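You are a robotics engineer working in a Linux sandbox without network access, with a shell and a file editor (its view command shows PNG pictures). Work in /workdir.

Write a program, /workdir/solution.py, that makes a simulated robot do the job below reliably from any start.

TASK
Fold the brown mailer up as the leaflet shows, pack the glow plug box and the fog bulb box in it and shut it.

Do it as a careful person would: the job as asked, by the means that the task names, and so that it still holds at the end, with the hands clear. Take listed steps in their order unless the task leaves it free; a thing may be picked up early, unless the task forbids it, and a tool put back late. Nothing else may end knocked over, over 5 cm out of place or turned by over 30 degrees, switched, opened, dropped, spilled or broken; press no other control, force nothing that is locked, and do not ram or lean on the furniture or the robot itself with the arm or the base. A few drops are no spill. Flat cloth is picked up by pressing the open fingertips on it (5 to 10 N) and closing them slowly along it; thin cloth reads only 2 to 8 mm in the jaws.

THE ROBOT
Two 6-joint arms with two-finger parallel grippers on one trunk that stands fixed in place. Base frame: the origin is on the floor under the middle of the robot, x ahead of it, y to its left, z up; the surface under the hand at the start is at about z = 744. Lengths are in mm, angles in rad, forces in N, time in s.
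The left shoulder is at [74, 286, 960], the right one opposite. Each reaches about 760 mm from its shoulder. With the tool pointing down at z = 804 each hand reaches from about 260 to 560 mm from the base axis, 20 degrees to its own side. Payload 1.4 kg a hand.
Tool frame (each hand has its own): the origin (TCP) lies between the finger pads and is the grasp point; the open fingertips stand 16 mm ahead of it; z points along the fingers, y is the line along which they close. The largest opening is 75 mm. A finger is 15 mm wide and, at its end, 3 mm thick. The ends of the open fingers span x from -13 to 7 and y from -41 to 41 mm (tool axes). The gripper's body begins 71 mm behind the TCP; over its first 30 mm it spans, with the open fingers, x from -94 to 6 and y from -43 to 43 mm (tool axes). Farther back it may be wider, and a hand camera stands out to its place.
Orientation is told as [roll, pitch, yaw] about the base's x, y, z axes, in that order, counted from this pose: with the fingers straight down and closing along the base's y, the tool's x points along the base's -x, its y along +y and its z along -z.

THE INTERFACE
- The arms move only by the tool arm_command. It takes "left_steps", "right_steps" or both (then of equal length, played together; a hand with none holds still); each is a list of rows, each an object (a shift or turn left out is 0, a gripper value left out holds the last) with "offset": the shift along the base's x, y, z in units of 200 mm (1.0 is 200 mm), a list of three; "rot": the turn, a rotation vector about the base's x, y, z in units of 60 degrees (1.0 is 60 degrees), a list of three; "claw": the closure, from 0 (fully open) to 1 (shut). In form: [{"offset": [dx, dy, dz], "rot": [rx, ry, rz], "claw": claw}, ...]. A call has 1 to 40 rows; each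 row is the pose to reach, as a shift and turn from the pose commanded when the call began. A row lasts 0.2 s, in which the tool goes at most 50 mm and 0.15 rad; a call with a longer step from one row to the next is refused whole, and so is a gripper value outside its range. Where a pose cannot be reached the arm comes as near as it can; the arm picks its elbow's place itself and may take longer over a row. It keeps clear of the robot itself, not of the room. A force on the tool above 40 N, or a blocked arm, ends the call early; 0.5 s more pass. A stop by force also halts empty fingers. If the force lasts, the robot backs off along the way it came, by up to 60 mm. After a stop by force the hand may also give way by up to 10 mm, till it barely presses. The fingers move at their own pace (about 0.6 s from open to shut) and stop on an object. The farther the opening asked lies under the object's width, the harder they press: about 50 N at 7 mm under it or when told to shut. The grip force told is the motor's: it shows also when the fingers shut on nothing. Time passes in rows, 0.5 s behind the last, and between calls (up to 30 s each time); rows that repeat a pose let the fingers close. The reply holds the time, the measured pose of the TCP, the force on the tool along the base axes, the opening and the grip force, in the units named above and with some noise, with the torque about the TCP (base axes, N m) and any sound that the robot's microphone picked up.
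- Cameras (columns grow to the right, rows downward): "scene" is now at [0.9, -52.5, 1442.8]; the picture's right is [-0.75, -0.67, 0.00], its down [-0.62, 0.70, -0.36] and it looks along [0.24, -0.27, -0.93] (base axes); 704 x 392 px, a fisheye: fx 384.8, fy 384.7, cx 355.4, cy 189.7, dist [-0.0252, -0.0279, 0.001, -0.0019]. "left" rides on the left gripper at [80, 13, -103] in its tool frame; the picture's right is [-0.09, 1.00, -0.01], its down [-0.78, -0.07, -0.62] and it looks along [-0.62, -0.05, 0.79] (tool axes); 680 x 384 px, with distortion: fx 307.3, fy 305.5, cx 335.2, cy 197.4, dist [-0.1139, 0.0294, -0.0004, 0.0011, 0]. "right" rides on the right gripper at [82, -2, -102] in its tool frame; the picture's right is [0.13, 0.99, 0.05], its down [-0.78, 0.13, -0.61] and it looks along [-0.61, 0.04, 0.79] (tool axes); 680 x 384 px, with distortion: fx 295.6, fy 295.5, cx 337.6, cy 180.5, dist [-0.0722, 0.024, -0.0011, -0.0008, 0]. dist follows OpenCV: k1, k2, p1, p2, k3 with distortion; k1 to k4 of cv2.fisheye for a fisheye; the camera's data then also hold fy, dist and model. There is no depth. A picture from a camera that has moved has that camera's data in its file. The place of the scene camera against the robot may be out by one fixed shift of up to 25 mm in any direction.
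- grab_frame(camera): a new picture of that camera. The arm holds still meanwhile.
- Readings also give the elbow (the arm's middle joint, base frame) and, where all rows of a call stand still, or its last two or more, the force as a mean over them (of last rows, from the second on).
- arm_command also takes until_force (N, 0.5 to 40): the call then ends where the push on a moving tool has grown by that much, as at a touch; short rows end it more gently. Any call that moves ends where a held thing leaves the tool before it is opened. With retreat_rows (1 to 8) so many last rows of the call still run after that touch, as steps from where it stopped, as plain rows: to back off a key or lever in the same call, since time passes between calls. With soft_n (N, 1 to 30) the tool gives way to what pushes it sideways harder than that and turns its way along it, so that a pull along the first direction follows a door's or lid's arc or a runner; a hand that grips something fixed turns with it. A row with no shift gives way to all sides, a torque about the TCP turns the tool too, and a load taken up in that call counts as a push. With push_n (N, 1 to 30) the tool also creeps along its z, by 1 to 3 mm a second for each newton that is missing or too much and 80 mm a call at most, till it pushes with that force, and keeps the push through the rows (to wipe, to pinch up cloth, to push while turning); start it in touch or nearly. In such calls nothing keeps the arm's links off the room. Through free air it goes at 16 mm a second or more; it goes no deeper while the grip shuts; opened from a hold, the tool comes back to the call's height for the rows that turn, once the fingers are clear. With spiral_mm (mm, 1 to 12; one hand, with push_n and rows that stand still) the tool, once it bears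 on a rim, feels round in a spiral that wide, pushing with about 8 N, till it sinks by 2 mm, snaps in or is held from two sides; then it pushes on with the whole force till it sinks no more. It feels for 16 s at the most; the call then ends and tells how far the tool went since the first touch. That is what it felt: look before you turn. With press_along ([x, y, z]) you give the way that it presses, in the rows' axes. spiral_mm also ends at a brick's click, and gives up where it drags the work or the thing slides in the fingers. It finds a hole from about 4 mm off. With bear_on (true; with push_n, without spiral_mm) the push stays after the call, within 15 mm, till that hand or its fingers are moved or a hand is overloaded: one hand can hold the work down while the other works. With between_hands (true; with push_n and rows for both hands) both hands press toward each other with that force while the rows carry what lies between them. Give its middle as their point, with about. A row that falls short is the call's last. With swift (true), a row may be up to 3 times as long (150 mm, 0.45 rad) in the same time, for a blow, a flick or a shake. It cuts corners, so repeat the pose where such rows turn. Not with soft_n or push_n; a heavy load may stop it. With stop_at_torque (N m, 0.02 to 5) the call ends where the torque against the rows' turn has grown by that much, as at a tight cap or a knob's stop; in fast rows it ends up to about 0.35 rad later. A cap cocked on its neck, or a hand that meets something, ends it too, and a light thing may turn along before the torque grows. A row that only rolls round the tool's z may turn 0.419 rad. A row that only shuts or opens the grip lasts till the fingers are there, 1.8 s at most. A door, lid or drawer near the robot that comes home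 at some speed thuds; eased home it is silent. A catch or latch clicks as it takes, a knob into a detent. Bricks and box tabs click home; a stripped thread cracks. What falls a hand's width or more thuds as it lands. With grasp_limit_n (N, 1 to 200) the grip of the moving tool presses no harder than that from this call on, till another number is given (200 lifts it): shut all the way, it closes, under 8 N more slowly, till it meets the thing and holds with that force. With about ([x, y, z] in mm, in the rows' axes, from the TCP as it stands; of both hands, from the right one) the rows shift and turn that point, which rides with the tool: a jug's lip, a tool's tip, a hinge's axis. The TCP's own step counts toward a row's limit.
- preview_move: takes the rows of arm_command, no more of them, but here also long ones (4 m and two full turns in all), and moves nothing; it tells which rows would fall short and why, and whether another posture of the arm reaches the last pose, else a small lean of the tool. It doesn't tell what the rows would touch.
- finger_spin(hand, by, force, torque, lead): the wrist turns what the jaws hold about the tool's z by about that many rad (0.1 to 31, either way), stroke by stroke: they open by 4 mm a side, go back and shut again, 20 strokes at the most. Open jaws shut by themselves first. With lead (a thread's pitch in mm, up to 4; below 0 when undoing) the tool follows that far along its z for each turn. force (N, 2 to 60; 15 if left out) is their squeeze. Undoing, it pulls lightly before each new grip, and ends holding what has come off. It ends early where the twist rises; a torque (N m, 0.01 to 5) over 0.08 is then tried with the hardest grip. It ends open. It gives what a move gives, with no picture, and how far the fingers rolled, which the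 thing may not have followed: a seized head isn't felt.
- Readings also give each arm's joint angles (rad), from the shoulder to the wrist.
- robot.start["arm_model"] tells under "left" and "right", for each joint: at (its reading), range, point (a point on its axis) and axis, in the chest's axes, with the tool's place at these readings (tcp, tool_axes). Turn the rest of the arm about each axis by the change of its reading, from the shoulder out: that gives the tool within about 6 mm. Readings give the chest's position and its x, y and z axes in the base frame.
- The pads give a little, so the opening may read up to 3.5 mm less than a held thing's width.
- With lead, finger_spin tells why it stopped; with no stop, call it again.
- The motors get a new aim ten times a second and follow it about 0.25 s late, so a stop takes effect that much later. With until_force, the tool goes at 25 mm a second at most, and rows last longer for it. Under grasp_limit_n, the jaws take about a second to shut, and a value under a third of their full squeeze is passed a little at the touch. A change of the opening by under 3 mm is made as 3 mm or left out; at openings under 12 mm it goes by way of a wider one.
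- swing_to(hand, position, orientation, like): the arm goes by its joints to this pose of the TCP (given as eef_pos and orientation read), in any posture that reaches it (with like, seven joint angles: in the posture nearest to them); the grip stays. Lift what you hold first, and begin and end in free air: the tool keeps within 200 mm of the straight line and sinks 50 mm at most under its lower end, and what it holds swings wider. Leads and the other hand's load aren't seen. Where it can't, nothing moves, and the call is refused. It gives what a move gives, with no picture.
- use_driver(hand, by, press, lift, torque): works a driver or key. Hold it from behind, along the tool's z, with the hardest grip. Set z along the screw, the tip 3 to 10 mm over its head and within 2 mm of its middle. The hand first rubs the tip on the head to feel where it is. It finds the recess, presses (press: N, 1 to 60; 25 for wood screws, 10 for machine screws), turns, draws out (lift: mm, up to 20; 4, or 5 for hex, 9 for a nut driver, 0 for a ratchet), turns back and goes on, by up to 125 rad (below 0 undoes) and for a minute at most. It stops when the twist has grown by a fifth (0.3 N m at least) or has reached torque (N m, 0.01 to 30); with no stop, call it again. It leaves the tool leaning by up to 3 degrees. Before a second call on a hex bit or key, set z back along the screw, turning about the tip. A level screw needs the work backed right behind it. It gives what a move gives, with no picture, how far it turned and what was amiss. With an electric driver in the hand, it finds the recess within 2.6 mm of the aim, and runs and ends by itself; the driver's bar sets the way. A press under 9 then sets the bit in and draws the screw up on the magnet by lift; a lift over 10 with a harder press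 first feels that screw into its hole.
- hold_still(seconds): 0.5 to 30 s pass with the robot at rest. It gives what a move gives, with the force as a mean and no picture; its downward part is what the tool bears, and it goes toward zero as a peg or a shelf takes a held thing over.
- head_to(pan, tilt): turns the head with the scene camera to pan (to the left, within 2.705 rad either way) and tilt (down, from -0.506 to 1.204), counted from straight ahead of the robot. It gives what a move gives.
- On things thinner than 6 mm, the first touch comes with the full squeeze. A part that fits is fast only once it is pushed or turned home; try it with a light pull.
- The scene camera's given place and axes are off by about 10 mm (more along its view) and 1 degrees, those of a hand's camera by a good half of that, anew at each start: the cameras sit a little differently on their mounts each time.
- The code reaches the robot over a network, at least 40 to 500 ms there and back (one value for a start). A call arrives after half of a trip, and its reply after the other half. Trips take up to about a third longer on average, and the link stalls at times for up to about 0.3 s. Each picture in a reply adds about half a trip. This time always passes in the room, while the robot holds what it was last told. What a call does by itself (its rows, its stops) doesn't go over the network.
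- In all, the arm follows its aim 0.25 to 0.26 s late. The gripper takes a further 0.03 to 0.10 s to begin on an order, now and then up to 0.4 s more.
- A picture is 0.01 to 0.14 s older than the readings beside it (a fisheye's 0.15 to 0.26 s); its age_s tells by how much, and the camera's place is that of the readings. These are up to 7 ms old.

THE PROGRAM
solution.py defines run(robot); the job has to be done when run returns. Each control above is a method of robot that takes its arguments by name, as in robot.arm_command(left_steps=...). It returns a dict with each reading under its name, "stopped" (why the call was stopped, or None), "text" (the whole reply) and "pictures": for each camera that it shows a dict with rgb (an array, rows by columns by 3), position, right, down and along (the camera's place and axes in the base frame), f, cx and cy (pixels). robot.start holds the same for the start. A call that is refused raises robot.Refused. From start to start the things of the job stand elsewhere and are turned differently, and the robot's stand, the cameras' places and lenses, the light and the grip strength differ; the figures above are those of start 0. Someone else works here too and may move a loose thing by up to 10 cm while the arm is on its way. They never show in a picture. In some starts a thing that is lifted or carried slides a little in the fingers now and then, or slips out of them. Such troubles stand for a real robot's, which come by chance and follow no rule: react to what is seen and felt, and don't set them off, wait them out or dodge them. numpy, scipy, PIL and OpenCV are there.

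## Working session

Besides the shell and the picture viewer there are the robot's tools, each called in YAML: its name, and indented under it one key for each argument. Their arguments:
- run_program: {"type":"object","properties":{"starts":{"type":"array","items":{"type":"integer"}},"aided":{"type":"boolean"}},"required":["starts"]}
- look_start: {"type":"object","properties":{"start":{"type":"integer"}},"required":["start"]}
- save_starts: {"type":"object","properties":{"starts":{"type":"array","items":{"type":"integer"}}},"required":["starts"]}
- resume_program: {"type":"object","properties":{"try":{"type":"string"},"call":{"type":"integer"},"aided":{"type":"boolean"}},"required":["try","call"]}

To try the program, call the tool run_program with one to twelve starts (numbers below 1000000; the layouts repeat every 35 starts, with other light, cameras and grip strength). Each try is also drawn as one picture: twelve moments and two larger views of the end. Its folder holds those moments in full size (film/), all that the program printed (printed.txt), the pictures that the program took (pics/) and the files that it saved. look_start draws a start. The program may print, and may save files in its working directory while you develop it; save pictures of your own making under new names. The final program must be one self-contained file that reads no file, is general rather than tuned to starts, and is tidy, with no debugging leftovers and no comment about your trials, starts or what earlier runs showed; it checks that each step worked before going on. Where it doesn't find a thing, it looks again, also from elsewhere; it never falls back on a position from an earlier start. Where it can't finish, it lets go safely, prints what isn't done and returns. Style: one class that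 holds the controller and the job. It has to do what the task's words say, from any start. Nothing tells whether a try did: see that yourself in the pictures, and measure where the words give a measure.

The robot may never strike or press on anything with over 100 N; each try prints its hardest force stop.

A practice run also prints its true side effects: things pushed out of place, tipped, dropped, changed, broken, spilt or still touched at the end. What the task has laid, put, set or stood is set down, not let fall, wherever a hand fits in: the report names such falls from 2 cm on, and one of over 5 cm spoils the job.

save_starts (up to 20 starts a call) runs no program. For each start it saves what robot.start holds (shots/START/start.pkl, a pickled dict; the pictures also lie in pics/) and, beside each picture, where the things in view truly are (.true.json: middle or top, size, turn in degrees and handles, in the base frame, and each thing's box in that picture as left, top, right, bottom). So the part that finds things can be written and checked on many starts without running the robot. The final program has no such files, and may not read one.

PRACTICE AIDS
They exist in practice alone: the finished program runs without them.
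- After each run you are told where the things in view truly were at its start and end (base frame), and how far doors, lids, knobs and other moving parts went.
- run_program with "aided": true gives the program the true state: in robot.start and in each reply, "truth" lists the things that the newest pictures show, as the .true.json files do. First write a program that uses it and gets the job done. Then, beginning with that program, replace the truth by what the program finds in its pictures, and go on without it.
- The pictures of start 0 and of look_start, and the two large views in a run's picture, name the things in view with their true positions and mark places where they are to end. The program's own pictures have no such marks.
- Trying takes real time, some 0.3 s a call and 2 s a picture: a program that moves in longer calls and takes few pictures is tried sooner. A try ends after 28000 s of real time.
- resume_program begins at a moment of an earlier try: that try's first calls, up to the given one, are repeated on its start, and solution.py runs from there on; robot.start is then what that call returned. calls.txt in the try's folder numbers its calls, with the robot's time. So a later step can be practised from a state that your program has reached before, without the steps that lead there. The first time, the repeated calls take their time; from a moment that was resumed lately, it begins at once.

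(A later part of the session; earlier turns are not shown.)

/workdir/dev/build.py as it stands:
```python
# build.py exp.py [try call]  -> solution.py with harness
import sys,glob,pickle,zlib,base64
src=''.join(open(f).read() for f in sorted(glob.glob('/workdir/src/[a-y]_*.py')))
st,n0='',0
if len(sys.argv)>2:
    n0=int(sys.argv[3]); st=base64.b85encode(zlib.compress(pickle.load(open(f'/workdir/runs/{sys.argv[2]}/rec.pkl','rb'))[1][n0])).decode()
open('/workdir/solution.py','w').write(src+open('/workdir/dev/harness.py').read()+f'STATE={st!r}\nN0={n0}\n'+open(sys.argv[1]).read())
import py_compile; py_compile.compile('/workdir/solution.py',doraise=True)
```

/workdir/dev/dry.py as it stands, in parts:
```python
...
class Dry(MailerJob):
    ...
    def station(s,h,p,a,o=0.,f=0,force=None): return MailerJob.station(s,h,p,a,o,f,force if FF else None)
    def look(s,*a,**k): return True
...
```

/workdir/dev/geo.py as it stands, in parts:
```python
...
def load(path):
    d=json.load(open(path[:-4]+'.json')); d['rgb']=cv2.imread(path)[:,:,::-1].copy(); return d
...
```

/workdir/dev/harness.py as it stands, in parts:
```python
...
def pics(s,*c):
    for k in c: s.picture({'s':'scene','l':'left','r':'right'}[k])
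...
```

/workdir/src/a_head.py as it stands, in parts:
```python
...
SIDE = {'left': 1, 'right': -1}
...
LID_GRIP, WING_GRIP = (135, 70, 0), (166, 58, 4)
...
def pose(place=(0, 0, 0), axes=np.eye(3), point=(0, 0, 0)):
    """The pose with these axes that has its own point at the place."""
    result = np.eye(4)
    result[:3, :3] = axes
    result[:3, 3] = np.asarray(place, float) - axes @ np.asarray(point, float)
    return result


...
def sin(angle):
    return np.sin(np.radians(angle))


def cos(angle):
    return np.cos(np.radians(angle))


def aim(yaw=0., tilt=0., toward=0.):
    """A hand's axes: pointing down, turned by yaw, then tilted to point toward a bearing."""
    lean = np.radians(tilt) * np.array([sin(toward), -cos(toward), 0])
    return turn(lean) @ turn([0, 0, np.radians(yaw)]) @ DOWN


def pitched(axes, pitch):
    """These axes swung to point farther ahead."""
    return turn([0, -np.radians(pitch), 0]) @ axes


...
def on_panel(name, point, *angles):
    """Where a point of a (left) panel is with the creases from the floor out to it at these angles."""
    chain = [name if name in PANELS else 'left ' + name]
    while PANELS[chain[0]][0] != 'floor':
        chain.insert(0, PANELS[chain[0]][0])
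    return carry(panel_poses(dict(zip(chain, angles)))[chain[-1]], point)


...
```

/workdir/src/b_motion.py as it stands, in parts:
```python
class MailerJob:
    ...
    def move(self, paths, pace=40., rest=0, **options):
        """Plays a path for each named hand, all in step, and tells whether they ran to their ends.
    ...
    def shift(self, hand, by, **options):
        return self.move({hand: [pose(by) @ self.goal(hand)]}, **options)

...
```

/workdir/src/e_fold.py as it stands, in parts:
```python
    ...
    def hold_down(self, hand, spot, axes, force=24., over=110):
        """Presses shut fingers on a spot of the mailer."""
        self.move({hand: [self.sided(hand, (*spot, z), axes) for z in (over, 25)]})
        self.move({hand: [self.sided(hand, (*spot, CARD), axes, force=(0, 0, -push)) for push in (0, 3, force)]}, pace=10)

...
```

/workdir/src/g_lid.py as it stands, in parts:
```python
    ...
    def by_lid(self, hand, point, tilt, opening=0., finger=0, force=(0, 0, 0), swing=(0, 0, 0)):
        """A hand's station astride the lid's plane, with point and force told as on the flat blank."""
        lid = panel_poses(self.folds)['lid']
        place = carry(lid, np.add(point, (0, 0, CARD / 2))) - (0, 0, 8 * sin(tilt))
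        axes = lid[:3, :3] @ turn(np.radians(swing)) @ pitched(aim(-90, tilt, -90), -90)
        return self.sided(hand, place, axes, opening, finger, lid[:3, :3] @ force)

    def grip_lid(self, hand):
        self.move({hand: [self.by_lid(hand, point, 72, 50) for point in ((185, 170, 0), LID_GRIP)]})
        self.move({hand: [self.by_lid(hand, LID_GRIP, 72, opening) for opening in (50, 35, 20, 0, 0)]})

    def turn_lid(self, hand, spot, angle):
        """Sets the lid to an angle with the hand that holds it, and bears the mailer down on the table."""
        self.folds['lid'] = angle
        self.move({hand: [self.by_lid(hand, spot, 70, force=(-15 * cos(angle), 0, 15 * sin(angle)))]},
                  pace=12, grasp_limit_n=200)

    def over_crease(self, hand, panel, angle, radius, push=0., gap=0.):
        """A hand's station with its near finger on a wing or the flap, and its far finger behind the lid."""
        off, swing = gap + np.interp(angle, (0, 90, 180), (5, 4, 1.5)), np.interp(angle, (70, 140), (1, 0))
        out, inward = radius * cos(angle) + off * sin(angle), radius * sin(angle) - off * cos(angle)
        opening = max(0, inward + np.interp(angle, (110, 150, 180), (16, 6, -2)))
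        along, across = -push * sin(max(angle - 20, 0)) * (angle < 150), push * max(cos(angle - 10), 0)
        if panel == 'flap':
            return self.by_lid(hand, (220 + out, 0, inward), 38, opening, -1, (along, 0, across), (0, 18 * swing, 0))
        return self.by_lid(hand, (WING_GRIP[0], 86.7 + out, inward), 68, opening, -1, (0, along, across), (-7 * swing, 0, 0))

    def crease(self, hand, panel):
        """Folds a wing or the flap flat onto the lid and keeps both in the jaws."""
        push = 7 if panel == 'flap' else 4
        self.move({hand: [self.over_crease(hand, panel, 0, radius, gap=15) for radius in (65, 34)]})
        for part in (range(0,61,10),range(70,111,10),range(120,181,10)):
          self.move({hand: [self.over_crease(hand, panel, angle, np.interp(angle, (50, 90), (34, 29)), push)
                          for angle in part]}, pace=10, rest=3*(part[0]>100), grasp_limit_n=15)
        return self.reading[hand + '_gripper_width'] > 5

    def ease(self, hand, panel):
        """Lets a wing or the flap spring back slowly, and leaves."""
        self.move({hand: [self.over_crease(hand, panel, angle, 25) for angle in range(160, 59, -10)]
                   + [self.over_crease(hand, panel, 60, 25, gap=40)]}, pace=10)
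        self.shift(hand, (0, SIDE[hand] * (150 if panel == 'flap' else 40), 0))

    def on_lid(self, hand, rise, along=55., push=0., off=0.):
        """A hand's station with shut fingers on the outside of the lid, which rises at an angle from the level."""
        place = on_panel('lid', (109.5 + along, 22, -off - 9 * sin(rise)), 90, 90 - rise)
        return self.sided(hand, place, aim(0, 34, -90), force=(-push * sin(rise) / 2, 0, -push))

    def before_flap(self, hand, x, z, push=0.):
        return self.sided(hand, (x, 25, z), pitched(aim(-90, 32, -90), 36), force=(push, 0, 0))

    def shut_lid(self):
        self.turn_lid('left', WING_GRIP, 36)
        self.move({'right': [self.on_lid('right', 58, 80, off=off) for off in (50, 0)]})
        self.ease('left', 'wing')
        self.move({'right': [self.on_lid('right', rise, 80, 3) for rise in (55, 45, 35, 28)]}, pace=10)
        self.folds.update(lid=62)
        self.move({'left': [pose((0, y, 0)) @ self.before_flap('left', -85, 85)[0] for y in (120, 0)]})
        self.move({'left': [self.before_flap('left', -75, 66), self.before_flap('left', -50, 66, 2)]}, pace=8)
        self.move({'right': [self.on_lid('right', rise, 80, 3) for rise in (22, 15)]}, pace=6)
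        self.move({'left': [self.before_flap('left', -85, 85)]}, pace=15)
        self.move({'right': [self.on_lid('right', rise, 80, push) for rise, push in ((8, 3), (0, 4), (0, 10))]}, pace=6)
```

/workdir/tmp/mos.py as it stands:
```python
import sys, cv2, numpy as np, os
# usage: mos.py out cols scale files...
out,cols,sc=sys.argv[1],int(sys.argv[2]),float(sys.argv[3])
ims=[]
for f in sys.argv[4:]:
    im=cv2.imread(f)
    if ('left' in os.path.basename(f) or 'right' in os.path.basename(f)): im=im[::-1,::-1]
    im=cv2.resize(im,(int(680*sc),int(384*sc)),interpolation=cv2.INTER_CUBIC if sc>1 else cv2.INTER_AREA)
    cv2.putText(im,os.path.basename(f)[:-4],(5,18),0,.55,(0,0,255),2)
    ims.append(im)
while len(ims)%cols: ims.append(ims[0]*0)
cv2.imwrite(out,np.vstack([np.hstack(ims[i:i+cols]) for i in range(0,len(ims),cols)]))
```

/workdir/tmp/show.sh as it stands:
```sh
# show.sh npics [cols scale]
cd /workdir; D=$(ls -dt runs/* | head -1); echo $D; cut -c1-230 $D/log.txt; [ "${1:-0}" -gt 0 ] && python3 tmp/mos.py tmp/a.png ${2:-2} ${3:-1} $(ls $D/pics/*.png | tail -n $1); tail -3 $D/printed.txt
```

```bash
cd /workdir && python3 - <<'E'
s=open('src/g_lid.py').read()
s=s.replace("        self.shift(hand, (0, SIDE[hand] * (150 if panel == 'flap' else 40), 0))\n","        self.move({hand: [self.by_lid(hand, (265 if panel == 'flap' else 180, 165, -5), 48)]})\n")
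s=s.replace("[self.by_lid(hand, point, 72, 50) for point in ((185, 170, 0), LID_GRIP)]","[self.by_lid(hand, (190, 165, 0), 52, 50), self.by_lid(hand, LID_GRIP, 72, 50)]")
s=s.replace("-off - 9 * sin(rise))","-off - 6 * sin(rise))").replace("force=(-push * sin(rise) / 2, 0, -push)","force=(0, 0, -push)")
a=s.index("    def shut_lid")
s=s[:a]+'''    def shut_lid(self):
        for angle in (20, 35, 50):
            self.turn_lid('left', WING_GRIP, angle)
        self.move({'right': [self.on_lid('right', 40, off=off) for off in (70, 15)]})
        self.move({'right': [self.on_lid('right', 40, push=push) for push in (0, 7)]}, pace=8)
        self.ease('left', 'wing')
        self.move({'right': [self.on_lid('right', rise, push=4) for rise in (35, 28)]}, pace=8)
        self.folds.update(lid=62)
        self.move({'left': [pose((0, y, 0)) @ self.before_flap('left', -85, 85)[0] for y in (120, 0)]})
        self.move({'left': [self.before_flap('left', -75, 66), self.before_flap('left', -50, 66, 2)]}, pace=8)
        self.move({'right': [self.on_lid('right', rise, push=4) for rise in (22, 15)]}, pace=6)
        self.move({'left': [self.before_flap('left', -85, 85)]}, pace=15)
        self.move({'right': [self.on_lid('right', rise, push=push) for rise, push in ((8, 4), (0, 4), (0, 10))]}, pace=6)
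'''
s=s.replace("along=55.","along=70.")
open('src/g_lid.py','w').write(s)
E
cat > tmp/e.py <<'E'
SHOW=['flap','lid','back wall','front wall']
class Dev(MailerJob):
    def main(s):
        s.move({'right':[s.by_lid('right',(180,165,-5),48)]})
        s.shut_lid(); s.pics('l','r','s')
        s.move({'right':[s.on_lid('right',0,off=o) for o in (0,20,60)]},pace=8); s.pics('l')
E
python3 dev/build.py tmp/e.py 062_start10 268
```

```text
(no output)
```

resume_program:
  try: "062_start10"
  call: 268
  aided: true

```text
start 10: the program ran to its end; ended at 670 s after 19 calls; force stops 0; side effects: none; picture: runs/063_start10/film.png
truly, at the start (base frame, mm): brown mailer middle [429.0, -73.0, 749.0], turned -90.0 degrees; glow plug box middle [341.0, -331.0, 760.0], turned 115.0 degrees; brown mailer inside top [433.0, -73.0, 751.0], turned -90.0 degrees; fog bulb box middle [407.0, 386.0, 761.0], turned -118.0 degrees; brown mailer right front ear middle [348.0, -193.0, 749.0], turned to -0.0 degrees (shut 90.0, open 0.0); brown mailer left front ear middle [347.0, 46.0, 749.0], turned to -0.0 degrees (shut 90.0, open 0.0); brown mailer right outer wall middle [430.0, -198.0, 749.0], turned to -0.0 degrees (shut 90.0, open 0.0); brown mailer right wall top middle [430.0, -228.0, 749.0], turned to 0.0 degrees (shut 90.0, open 0.0); brown mailer right inner wall middle [430.0, -258.0, 749.0], turned to 0.0 degrees (shut 90.0, open 0.0); brown mailer left inner wall middle [429.0, 111.0, 749.0], turned to 0.0 degrees (shut 90.0, open 0.0); brown mailer left wall top middle [429.0, 81.0, 749.0], turned to 0.0 degrees (shut 90.0, open 0.0); brown mailer left outer wall middle [429.0, 52.0, 749.0], turned to -0.0 degrees (shut 90.0, open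 0.0); brown mailer front wall middle [347.0, -74.0, 749.0], turned to 0.0 degrees (shut 90.0, open 0.0); brown mailer right back ear middle [511.0, -193.0, 749.0], turned to 0.0 degrees (shut 90.0, open 0.0); brown mailer left back ear middle [511.0, 46.0, 749.0], turned to 0.0 degrees (shut 90.0, open 0.0); brown mailer back wall middle [512.0, -73.0, 749.0], turned to -0.0 degrees (shut 90.0, open 0.0)
truly, at the end (base frame, mm): brown mailer middle [364.0, 18.0, 749.0], turned -104.0 degrees; glow plug box middle [341.0, -331.0, 760.0], turned 115.0 degrees; brown mailer inside top [367.0, 17.0, 751.0], turned -104.0 degrees; fog bulb box middle [407.0, 386.0, 761.0], turned -118.0 degrees; brown mailer lid middle [396.0, 10.0, 853.0], turned to 22.8 degrees (shut 90.0, open 0.0); brown mailer tuck flap middle [355.0, 20.0, 894.0], turned to 88.8 degrees (shut 90.0, open 0.0); brown mailer left lid wing middle [399.0, 94.0, 846.0], turned to 103.3 degrees (shut 90.0, open 0.0); brown mailer front wall middle [308.0, 32.0, 776.0], turned to 89.5 degrees (shut 90.0, open 0.0); brown mailer right lid wing middle [358.0, -71.0, 846.0], turned to 87.2 degrees (shut 90.0, open 0.0); brown mailer back wall middle [418.0, 5.0, 776.0], turned to 90.7 degrees (shut 90.0, open 0.0); brown mailer right wall top middle [341.0, -74.0, 803.0], turned to 81.3 degrees (shut 90.0, open 0.0); brown mailer right back ear middle [371.0, -82.0, 774.0], turned to 89.5 degrees (shut 90.0, open 0.0); brown mailer right inner wall middle [342.0, -71.0, 777.0], turned to 97.8 degrees (shut 90.0, open 0.0); brown mailer right outer wall middle [340.0, -78.0, 776.0], turned to 89.5 degrees (shut 90.0, open 0.0); mailer leaflet middle [799.0, -27.0, 880.0], turned -91.0 degrees
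truly, parts that move: brown mailer right front ear turns from 90 (shut) to 0 (open) degrees: -0 at the start, -0 to -0 on the way, -0 at the end; brown mailer left front ear turns from 90 (shut) to 0 (open) degrees: -0 at the start, -0 to 89.5 on the way, 89.5 at the end; brown mailer right outer wall turns from 90 (shut) to 0 (open) degrees: -0 at the start, -0 to 89.5 on the way, 89.5 at the end; brown mailer right wall top turns from 90 (shut) to 0 (open) degrees: 0 at the start, 0 to 81.3 on the way, 81.3 at the end; brown mailer right inner wall turns from 90 (shut) to 0 (open) degrees: 0 at the start, 0 to 98.2 on the way, 97.8 at the end; brown mailer left inner wall turns from 90 (shut) to 0 (open) degrees: 0 at the start, 0 to 89.2 on the way, 89.2 at the end; brown mailer left wall top turns from 90 (shut) to 0 (open) degrees: 0 at the start, 0 to 90.1 on the way, 90.1 at the end; brown mailer left outer wall turns from 90 (shut) to 0 (open) degrees: -0 at the start, -0 to 89.5 on the way, 89.5 at the end
```

```bash
cd /workdir && sh tmp/show.sh 4 2 0.9
```

```text
runs/063_start10
269 r(58 -166 124) e(-2.4 1.3 -2.8) F(4 0 -1) w0 M(-10 -5 3|2/1) B=90 F=89 llw=172 L=4 rlw=87 T=85
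270 l(19 80 62) e(10.2 -18.9 37.9) F(-0 2 14) w6 M(-10 -5 2|2/0) B=92 F=89 llw=172 L=18 rlw=87 T=85
271 l(1 78 50) e(15.5 -17.2 42.6) F(-4 4 15) w6 M(-10 -5 2|2/0) B=91 F=89 llw=172 L=34 rlw=87 T=85
272 l(-11 75 33) e(17.0 -15.0 48.5) F(-1 0 13) w6 M(-10 -6 2|3/0) B=92 F=90 llw=172 L=50 rlw=88 T=85
273 r(14 -22 117) e(-5.7 -2.8 -4.0) F(0 -1 -1) w0 M(-10 -6 2|3/0) B=91 F=90 llw=172 L=50 rlw=88 T=85
274 r(5 -33 91) e(6.6 4.7 3.6) F(2 -1 3) w0 M(-10 -6 2|3/0) B=92 F=90 llw=172 L=51 rlw=88 T=85
275 l(20 137 96) e(-1.5 1.7 -2.6) F(1 -0 -1) w15 M(-36 -5 2|-8/0) B=91 F=90 llw=103 L=31 rlw=87 T=85
276 l(7 166 103) e(-2.0 -0.1 -1.1) F(1 0 -1) w0 M(-36 -5 2|-8/0) B=91 F=90 llw=103 L=31 rlw=87 T=85
277 r(-4 -28 85) e(-0.1 -2.6 -3.9) F(-2 -2 -1) w0 M(-54 -3 2|-12/0) B=91 F=90 llw=103 L=30 rlw=87 T=85
278 l(-85 26 90) e(0.9 -1.6 0.8) F(-1 1 1) w0 M(-55 -3 2|-12/0) B=91 F=90 llw=103 L=30 rlw=87 T=85
279 l(-43 27 76) e(-1.7 0.9 -0.1) F(-2 1 1) w0 M(-58 -2 4|-13/1) B=91 F=90 llw=103 L=21 rlw=87 T=93
280 r(-12 -29 69) e(2.9 -1.6 -3.7) F(-0 -0 -0) w0 M(-72 1 5|-15/3) B=91 F=90 llw=103 L=17 rlw=87 T=98
281 l(-85 26 90) e(0.9 -1.1 0.6) F(1 -0 -1) w0 M(-72 1 2|-15/0) B=91 F=90 llw=103 L=22 rlw=87 T=89
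282 r(-15 -39 38) e(-2.1 0.5 0.9) F(0 -1 1) w0 M(-78 2 2|-16/0) B=91 F=90 llw=103 L=23 rlw=87 T=89
286 r(-15 -22 118) e(-1.0 -1.9 -5.7) F(2 -0 0) w0 M(-81 5 2|-16/0) B=91 F=90 llw=103 L=23 rlw=87 T=89
t= 669.5
```

```bash
cd /workdir && python3 - <<'E'
s=open('src/g_lid.py').read()
a=s.index("    def turn_lid"); b=s.index("    def over_crease")
s=s[:a]+'''    def turn_lid(self, hands, spot, *angles):
        """Takes the lid through angles with the hands that hold it, and bears the mailer down on the table."""
        ways, press = {hand: [] for hand in hands}, 15 / len(hands)
        for angle in angles:
            self.folds['lid'] = angle
            for hand in hands:
                ways[hand].append(self.by_lid(hand, spot, 70, force=(-press * cos(angle), 0, press * sin(angle))))
        self.move(ways, pace=12, grasp_limit_n=200)

'''+s[b:]
a=s.index("    def crease(")
s=s[:a]+'''    def crease(self, hand, panel):
        """Folds a wing or the flap flat onto the lid, and tells whether both are in the jaws."""
        push = 7 if panel == 'flap' else 4
        self.move({hand: [self.over_crease(hand, panel, 0, radius, gap=15) for radius in (65, 34)]})
        self.move({hand: [self.over_crease(hand, panel, angle, np.interp(angle, (50, 90), (34, 29)), push)
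                          for angle in range(0, 181, 10)]}, pace=10, rest=3, grasp_limit_n=15)
        return self.reading[hand + '_gripper_width'] > 4.5

    def ease(self, hands, panel):
        """Lets wings or the flap spring back slowly, and leaves."""
        self.move({hand: [self.over_crease(hand, panel, angle, 25) for angle in range(160, 59, -10)]
                   + [self.over_crease(hand, panel, 60, 25, gap=40)] for hand in hands}, pace=10)
        self.move({hand: [self.by_lid(hand, (265 if panel == 'flap' else 180, 165, -5), 48)] for hand in hands})

    def on_lid(self, rise, push=0., off=0.):
        """The right hand's station with shut fingers on the outside of the lid, which rises at an angle from the level."""
        place = on_panel('lid', (174, -6, -off - 6 * sin(rise)), 90, 90 - rise)
        return self.station('right', place, aim(0, 36, 90), force=(-push * sin(rise), 0, -push * cos(rise)))

    def before_front(self, x, z, push=0.):
        """The left hand's station with shut fingers pointing at the mailer's front."""
        return self.station('left', (x, 4, z), pitched(aim(-90, 34, -90), 38), force=(push, 0, 0))

    def shut_lid(self):
        self.move({'left': [pose((0, y, z)) @ self.before_front(-85, 60)[0] for y, z in ((150, 60), (0, 0))],
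                   'right': [pose((0, y, 0)) @ self.on_lid(75, off=25)[0] for y in (-150, 0)]})
        self.move({'left': [self.before_front(-72, 38), self.before_front(-62, 38)]}, pace=10)
        self.move({'left': [self.before_front(-62, 38, push) for push in (0, 1, 2, 2, 2, 1)],
                   'right': [self.on_lid(rise, push) for rise, push in ((72, 0), (64, 2), (55, 3), (45, 4), (36, 4), (28, 4))]}, pace=8)
        self.folds.update(lid=62)
        self.move({'left': [self.before_front(-78, 50), self.before_front(-75, 64), self.before_front(-50, 64, 2)]}, pace=8)
        self.move({'right': [self.on_lid(rise, 4) for rise in (22, 14)]}, pace=6)
        self.move({'left': [self.before_front(-85, 85)]}, pace=15)
        self.move({'right': [self.on_lid(rise, push) for rise, push in ((8, 4), (0, 4), (0, 10))]}, pace=6)
'''
open('src/g_lid.py','w').write(s)
E
cat > tmp/e.py <<'E'
SHOW=['flap','lid','back wall','front wall']
class Dev(MailerJob):
    def main(s):
        s.turn_lid(SIDE,WING_GRIP,3,20,35,50,35,22); s.ease(SIDE,'wing'); s.look()
        s.shut_lid(); s.pics('l','r','s')
        s.move({'right':[s.on_lid(0,off=o) for o in (0,20,60)]},pace=8); s.pics('l')
E
python3 dev/dry.py 400,430 0 "{'front':90,'back':90,'lid':22,'flap':88,**{h+k:90 for h in SIDE for k in (' wing',' front ear',' back ear',' outer',' top',' inner')}}" "s.move({h:[s.by_lid(h,(180,165,-5),48)] for h in SIDE}); s.shut_lid()"; python3 dev/build.py tmp/e.py 062_start10 267
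```

```text
X 400.0
 2 shut_lid l.j5~beam 28@5/6
 3 shut_lid l.j5~beam 28@2/15; l.finger~flap 6@12/15
 4 shut_lid l.j5~beam 28@0/10
 5 shut_lid hands 28@2/5; r.finger~lid 7@4/5
 6 shut_lid r.finger~lid 7@0/4
 7 shut_lid r.finger~lid 1@2/6; r.body~lid 10@4/6
X 430.0
 3 shut_lid l.finger~flap 6@12/15
 5 shut_lid r.finger~lid 7@4/5
 6 shut_lid r.finger~lid 7@0/4
 7 shut_lid r.finger~lid 1@2/6; r.body~lid 10@4/6
```

resume_program:
  try: "062_start10"
  call: 267
  aided: true

```text
start 10: the program ran to its end; ended at 666 s after 16 calls; force stops 0; side effects: pk mailer flap is still touched; picture: runs/064_start10/film.png
truly, at the start (base frame, mm): brown mailer middle [429.0, -73.0, 749.0], turned -90.0 degrees; glow plug box middle [341.0, -331.0, 760.0], turned 115.0 degrees; brown mailer inside top [433.0, -73.0, 751.0], turned -90.0 degrees; fog bulb box middle [407.0, 386.0, 761.0], turned -118.0 degrees; brown mailer right front ear middle [348.0, -193.0, 749.0], turned to -0.0 degrees (shut 90.0, open 0.0); brown mailer left front ear middle [347.0, 46.0, 749.0], turned to -0.0 degrees (shut 90.0, open 0.0); brown mailer right outer wall middle [430.0, -198.0, 749.0], turned to -0.0 degrees (shut 90.0, open 0.0); brown mailer right wall top middle [430.0, -228.0, 749.0], turned to 0.0 degrees (shut 90.0, open 0.0); brown mailer right inner wall middle [430.0, -258.0, 749.0], turned to 0.0 degrees (shut 90.0, open 0.0); brown mailer left inner wall middle [429.0, 111.0, 749.0], turned to 0.0 degrees (shut 90.0, open 0.0); brown mailer left wall top middle [429.0, 81.0, 749.0], turned to 0.0 degrees (shut 90.0, open 0.0); brown mailer left outer wall middle [429.0, 52.0, 749.0], turned to -0.0 degrees (shut 90.0, open 0.0); brown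 mailer front wall middle [347.0, -74.0, 749.0], turned to 0.0 degrees (shut 90.0, open 0.0); brown mailer right back ear middle [511.0, -193.0, 749.0], turned to 0.0 degrees (shut 90.0, open 0.0); brown mailer left back ear middle [511.0, 46.0, 749.0], turned to 0.0 degrees (shut 90.0, open 0.0); brown mailer back wall middle [512.0, -73.0, 749.0], turned to -0.0 degrees (shut 90.0, open 0.0)
truly, at the end (base frame, mm): brown mailer middle [435.0, 13.0, 749.0], turned -93.0 degrees; glow plug box middle [341.0, -331.0, 760.0], turned 115.0 degrees; fog bulb box middle [407.0, 386.0, 761.0], turned -118.0 degrees; brown mailer tuck flap middle [380.0, 16.0, 845.0], turned to 73.8 degrees (shut 90.0, open 0.0); brown mailer lid middle [443.0, 12.0, 832.0], turned to 56.4 degrees (shut 90.0, open 0.0); brown mailer front wall middle [378.0, 16.0, 776.0], turned to 90.8 degrees (shut 90.0, open 0.0); brown mailer right lid wing middle [427.0, -70.0, 816.0], turned to 101.1 degrees (shut 90.0, open 0.0); brown mailer right wall top middle [429.0, -82.0, 803.0], turned to 81.3 degrees (shut 90.0, open 0.0); brown mailer back wall middle [490.0, 9.0, 776.0], turned to 91.3 degrees (shut 90.0, open 0.0); brown mailer right inner wall middle [429.0, -79.0, 777.0], turned to 97.8 degrees (shut 90.0, open 0.0); brown mailer right outer wall middle [429.0, -86.0, 776.0], turned to 89.5 degrees (shut 90.0, open 0.0); brown mailer right front ear middle [398.0, -81.0, 774.0], turned to 89.5 degrees (shut 90.0, open 0.0); mailer leaflet middle [799.0, -27.0, 880.0], turned -91.0 degrees
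truly, parts that move: brown mailer right front ear turns from 90 (shut) to 0 (open) degrees: -0 at the start, -0 to 89.5 on the way, 89.5 at the end; brown mailer left front ear turns from 90 (shut) to 0 (open) degrees: -0 at the start, -0 to -0 on the way, -0 at the end; brown mailer right outer wall turns from 90 (shut) to 0 (open) degrees: -0 at the start, -0 to 89.6 on the way, 89.5 at the end; brown mailer right wall top turns from 90 (shut) to 0 (open) degrees: 0 at the start, 0 to 81.3 on the way, 81.3 at the end; brown mailer right inner wall turns from 90 (shut) to 0 (open) degrees: 0 at the start, 0 to 98.2 on the way, 97.8 at the end; brown mailer left inner wall turns from 90 (shut) to 0 (open) degrees: 0 at the start, 0 to 89.2 on the way, 89.2 at the end; brown mailer left wall top turns from 90 (shut) to 0 (open) degrees: 0 at the start, 0 to 90.1 on the way, 90 at the end; brown mailer left outer wall turns from 90 (shut) to 0 (open) degrees: -0 at the start, -0 to 89.5 on the way, 89.5 at the end
```

```bash
cd /workdir && sh tmp/show.sh 4 2 0.9
```

```text
runs/064_start10
268 l(26 68 82) e(6.9 -7.3 18.5) F(-3 4 7) w6 r(26 -68 82) e(9.1 6.8 18.2) F(-1 -2 8) w6 M(-9 -4 6|1/4) B=91 F=89 llw=172 L=28 rlw=172 T=85
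269 l(44 137 109) e(1.2 1.3 0.5) F(-1 -0 1) w15 r(44 -137 109) e(-0.7 -1.0 -2.7) F(0 0 1) w15 M(-2 -2 2|-0/0) B=91 F=90 llw=104 L=20 rlw=101 T=85
270 l(35 166 121) e(-1.9 -0.5 -1.3) F(2 1 -1) w0 r(35 -166 121) e(-4.0 1.9 -3.1) F(2 0 0) w0 M(-2 -2 2|-0/0) B=91 F=90 llw=104 L=20 rlw=101 T=85
272 l(-84 5 65) e(-0.9 2.0 -1.5) F(-1 0 0) w0 r(70 -6 128) e(-0.5 1.7 1.6) F(-5 -3 -0) w0 M(-8 -3 2|0/0) B=91 F=90 llw=104 L=20 rlw=101 T=85
273 l(-61 5 43) e(-1.0 2.8 -1.0) F(-1 0 1) w0 M(-8 -3 2|0/0) B=91 F=90 llw=104 L=20 rlw=101 T=85
274 l(-58 6 45) e(-3.0 0.5 -2.1) F(-1 1 0) w0 r(-8 -12 83) e(5.9 4.4 2.9) F(2 -1 4) w0 M(-8 -5 2|-2/0) B=92 F=90 llw=103 L=65 rlw=101 T=86
275 l(-43 6 74) e(-7.7 0.3 -4.2) F(-4 1 2) w0 M(-0 -6 2|-5/0) B=92 F=91 llw=103 L=68 rlw=101 T=95
276 r(-11 -12 66) e(5.0 4.6 2.4) F(2 -0 1) w0 M(-0 -6 2|-5/0) B=92 F=91 llw=103 L=80 rlw=101 T=80
277 l(-84 5 90) e(-0.2 -0.5 -0.0) F(-0 -0 -2) w0 M(-2 -6 2|-5/0) B=92 F=91 llw=103 L=81 rlw=101 T=79
278 r(-10 -23 37) e(1.3 14.3 21.0) F(2 -5 17) w0 M(-2 -6 2|-5/0) B=92 F=92 llw=103 L=86 rlw=101 T=51
282 r(-10 -6 118) e(-1.8 -0.2 -3.8) F(3 2 -0) w0 M(-16 -4 2|-5/0) B=91 F=91 L=56 rlw=101 T=74
t= 666.0
```

```bash
cd /workdir
cat > tmp/bx.py <<'E'
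import json,glob,cv2,numpy as np,pickle
rows=[];tiles=[]
for n in range(35):
    st=pickle.load(open(f'/workdir/shots/{n}/start.pkl','rb'))
    for c,p in st['pictures'].items():
        f=glob.glob(f'/workdir/shots/{n}/pics/*{c}.true.json')[0]; t=json.load(open(f)); t=t if isinstance(t,list) else t.get('things',t)
        hsv=cv2.cvtColor(p['rgb'],cv2.COLOR_RGB2HSV_FULL).astype(float); hsv[...,0]*=360/256
        for x in t:
            if 'box' in x and (x['name'].endswith('box') or x['name']=='brown mailer'):
                l,tp,r,b=np.maximum(x['box'],0); q=hsv[tp:b,l:r].reshape(-1,3)
                if len(q)<100: continue
                q=q[q[:,2]>50]; q=q[q[:,1]>=np.percentile(q[:,1],80)] if len(q) else q
                if len(q)<10: continue
                rows.append((x['name'][:3],c[0]=='s',*np.median(q,0)))
                if x['name'].endswith('box') and len(tiles)<60:
                    s=max(r-l,b-tp)+16; tiles.append(cv2.resize(cv2.getRectSubPix(p['rgb'],(int(s),int(s)),(float(l+r)/2,float(tp+b)/2)),(110,110)))
for k in ('fog','glo','bro'):
    for sc in (0,1):
        a=np.array([r[2:] for r in rows if r[0]==k and r[1]==sc]); print(k,sc,len(a),np.percentile(a,[0,10,50,90,100],axis=0).T.astype(int).tolist())
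cv2.imwrite('/workdir/tmp/a.png',np.vstack([np.hstack(tiles[i:i+12]) for i in range(0,60,12)])[...,::-1])
E
python3 tmp/bx.py
```

```text
fog 0 53 [[36, 39, 43, 54, 67], [17, 121, 201, 234, 248], [100, 132, 176, 239, 254]]
fog 1 35 [[37, 40, 46, 59, 61], [92, 111, 154, 208, 230], [121, 136, 205, 250, 255]]
glo 0 47 [[217, 219, 223, 228, 232], [121, 137, 159, 220, 237], [71, 89, 154, 212, 239]]
glo 1 35 [[215, 217, 222, 226, 229], [102, 111, 132, 179, 203], [102, 142, 206, 231, 250]]
bro 0 67 [[25, 32, 39, 53, 66], [38, 54, 79, 97, 105], [170, 186, 218, 245, 254]]
bro 1 35 [[22, 32, 37, 45, 54], [46, 52, 77, 86, 102], [188, 199, 222, 244, 254]]
```

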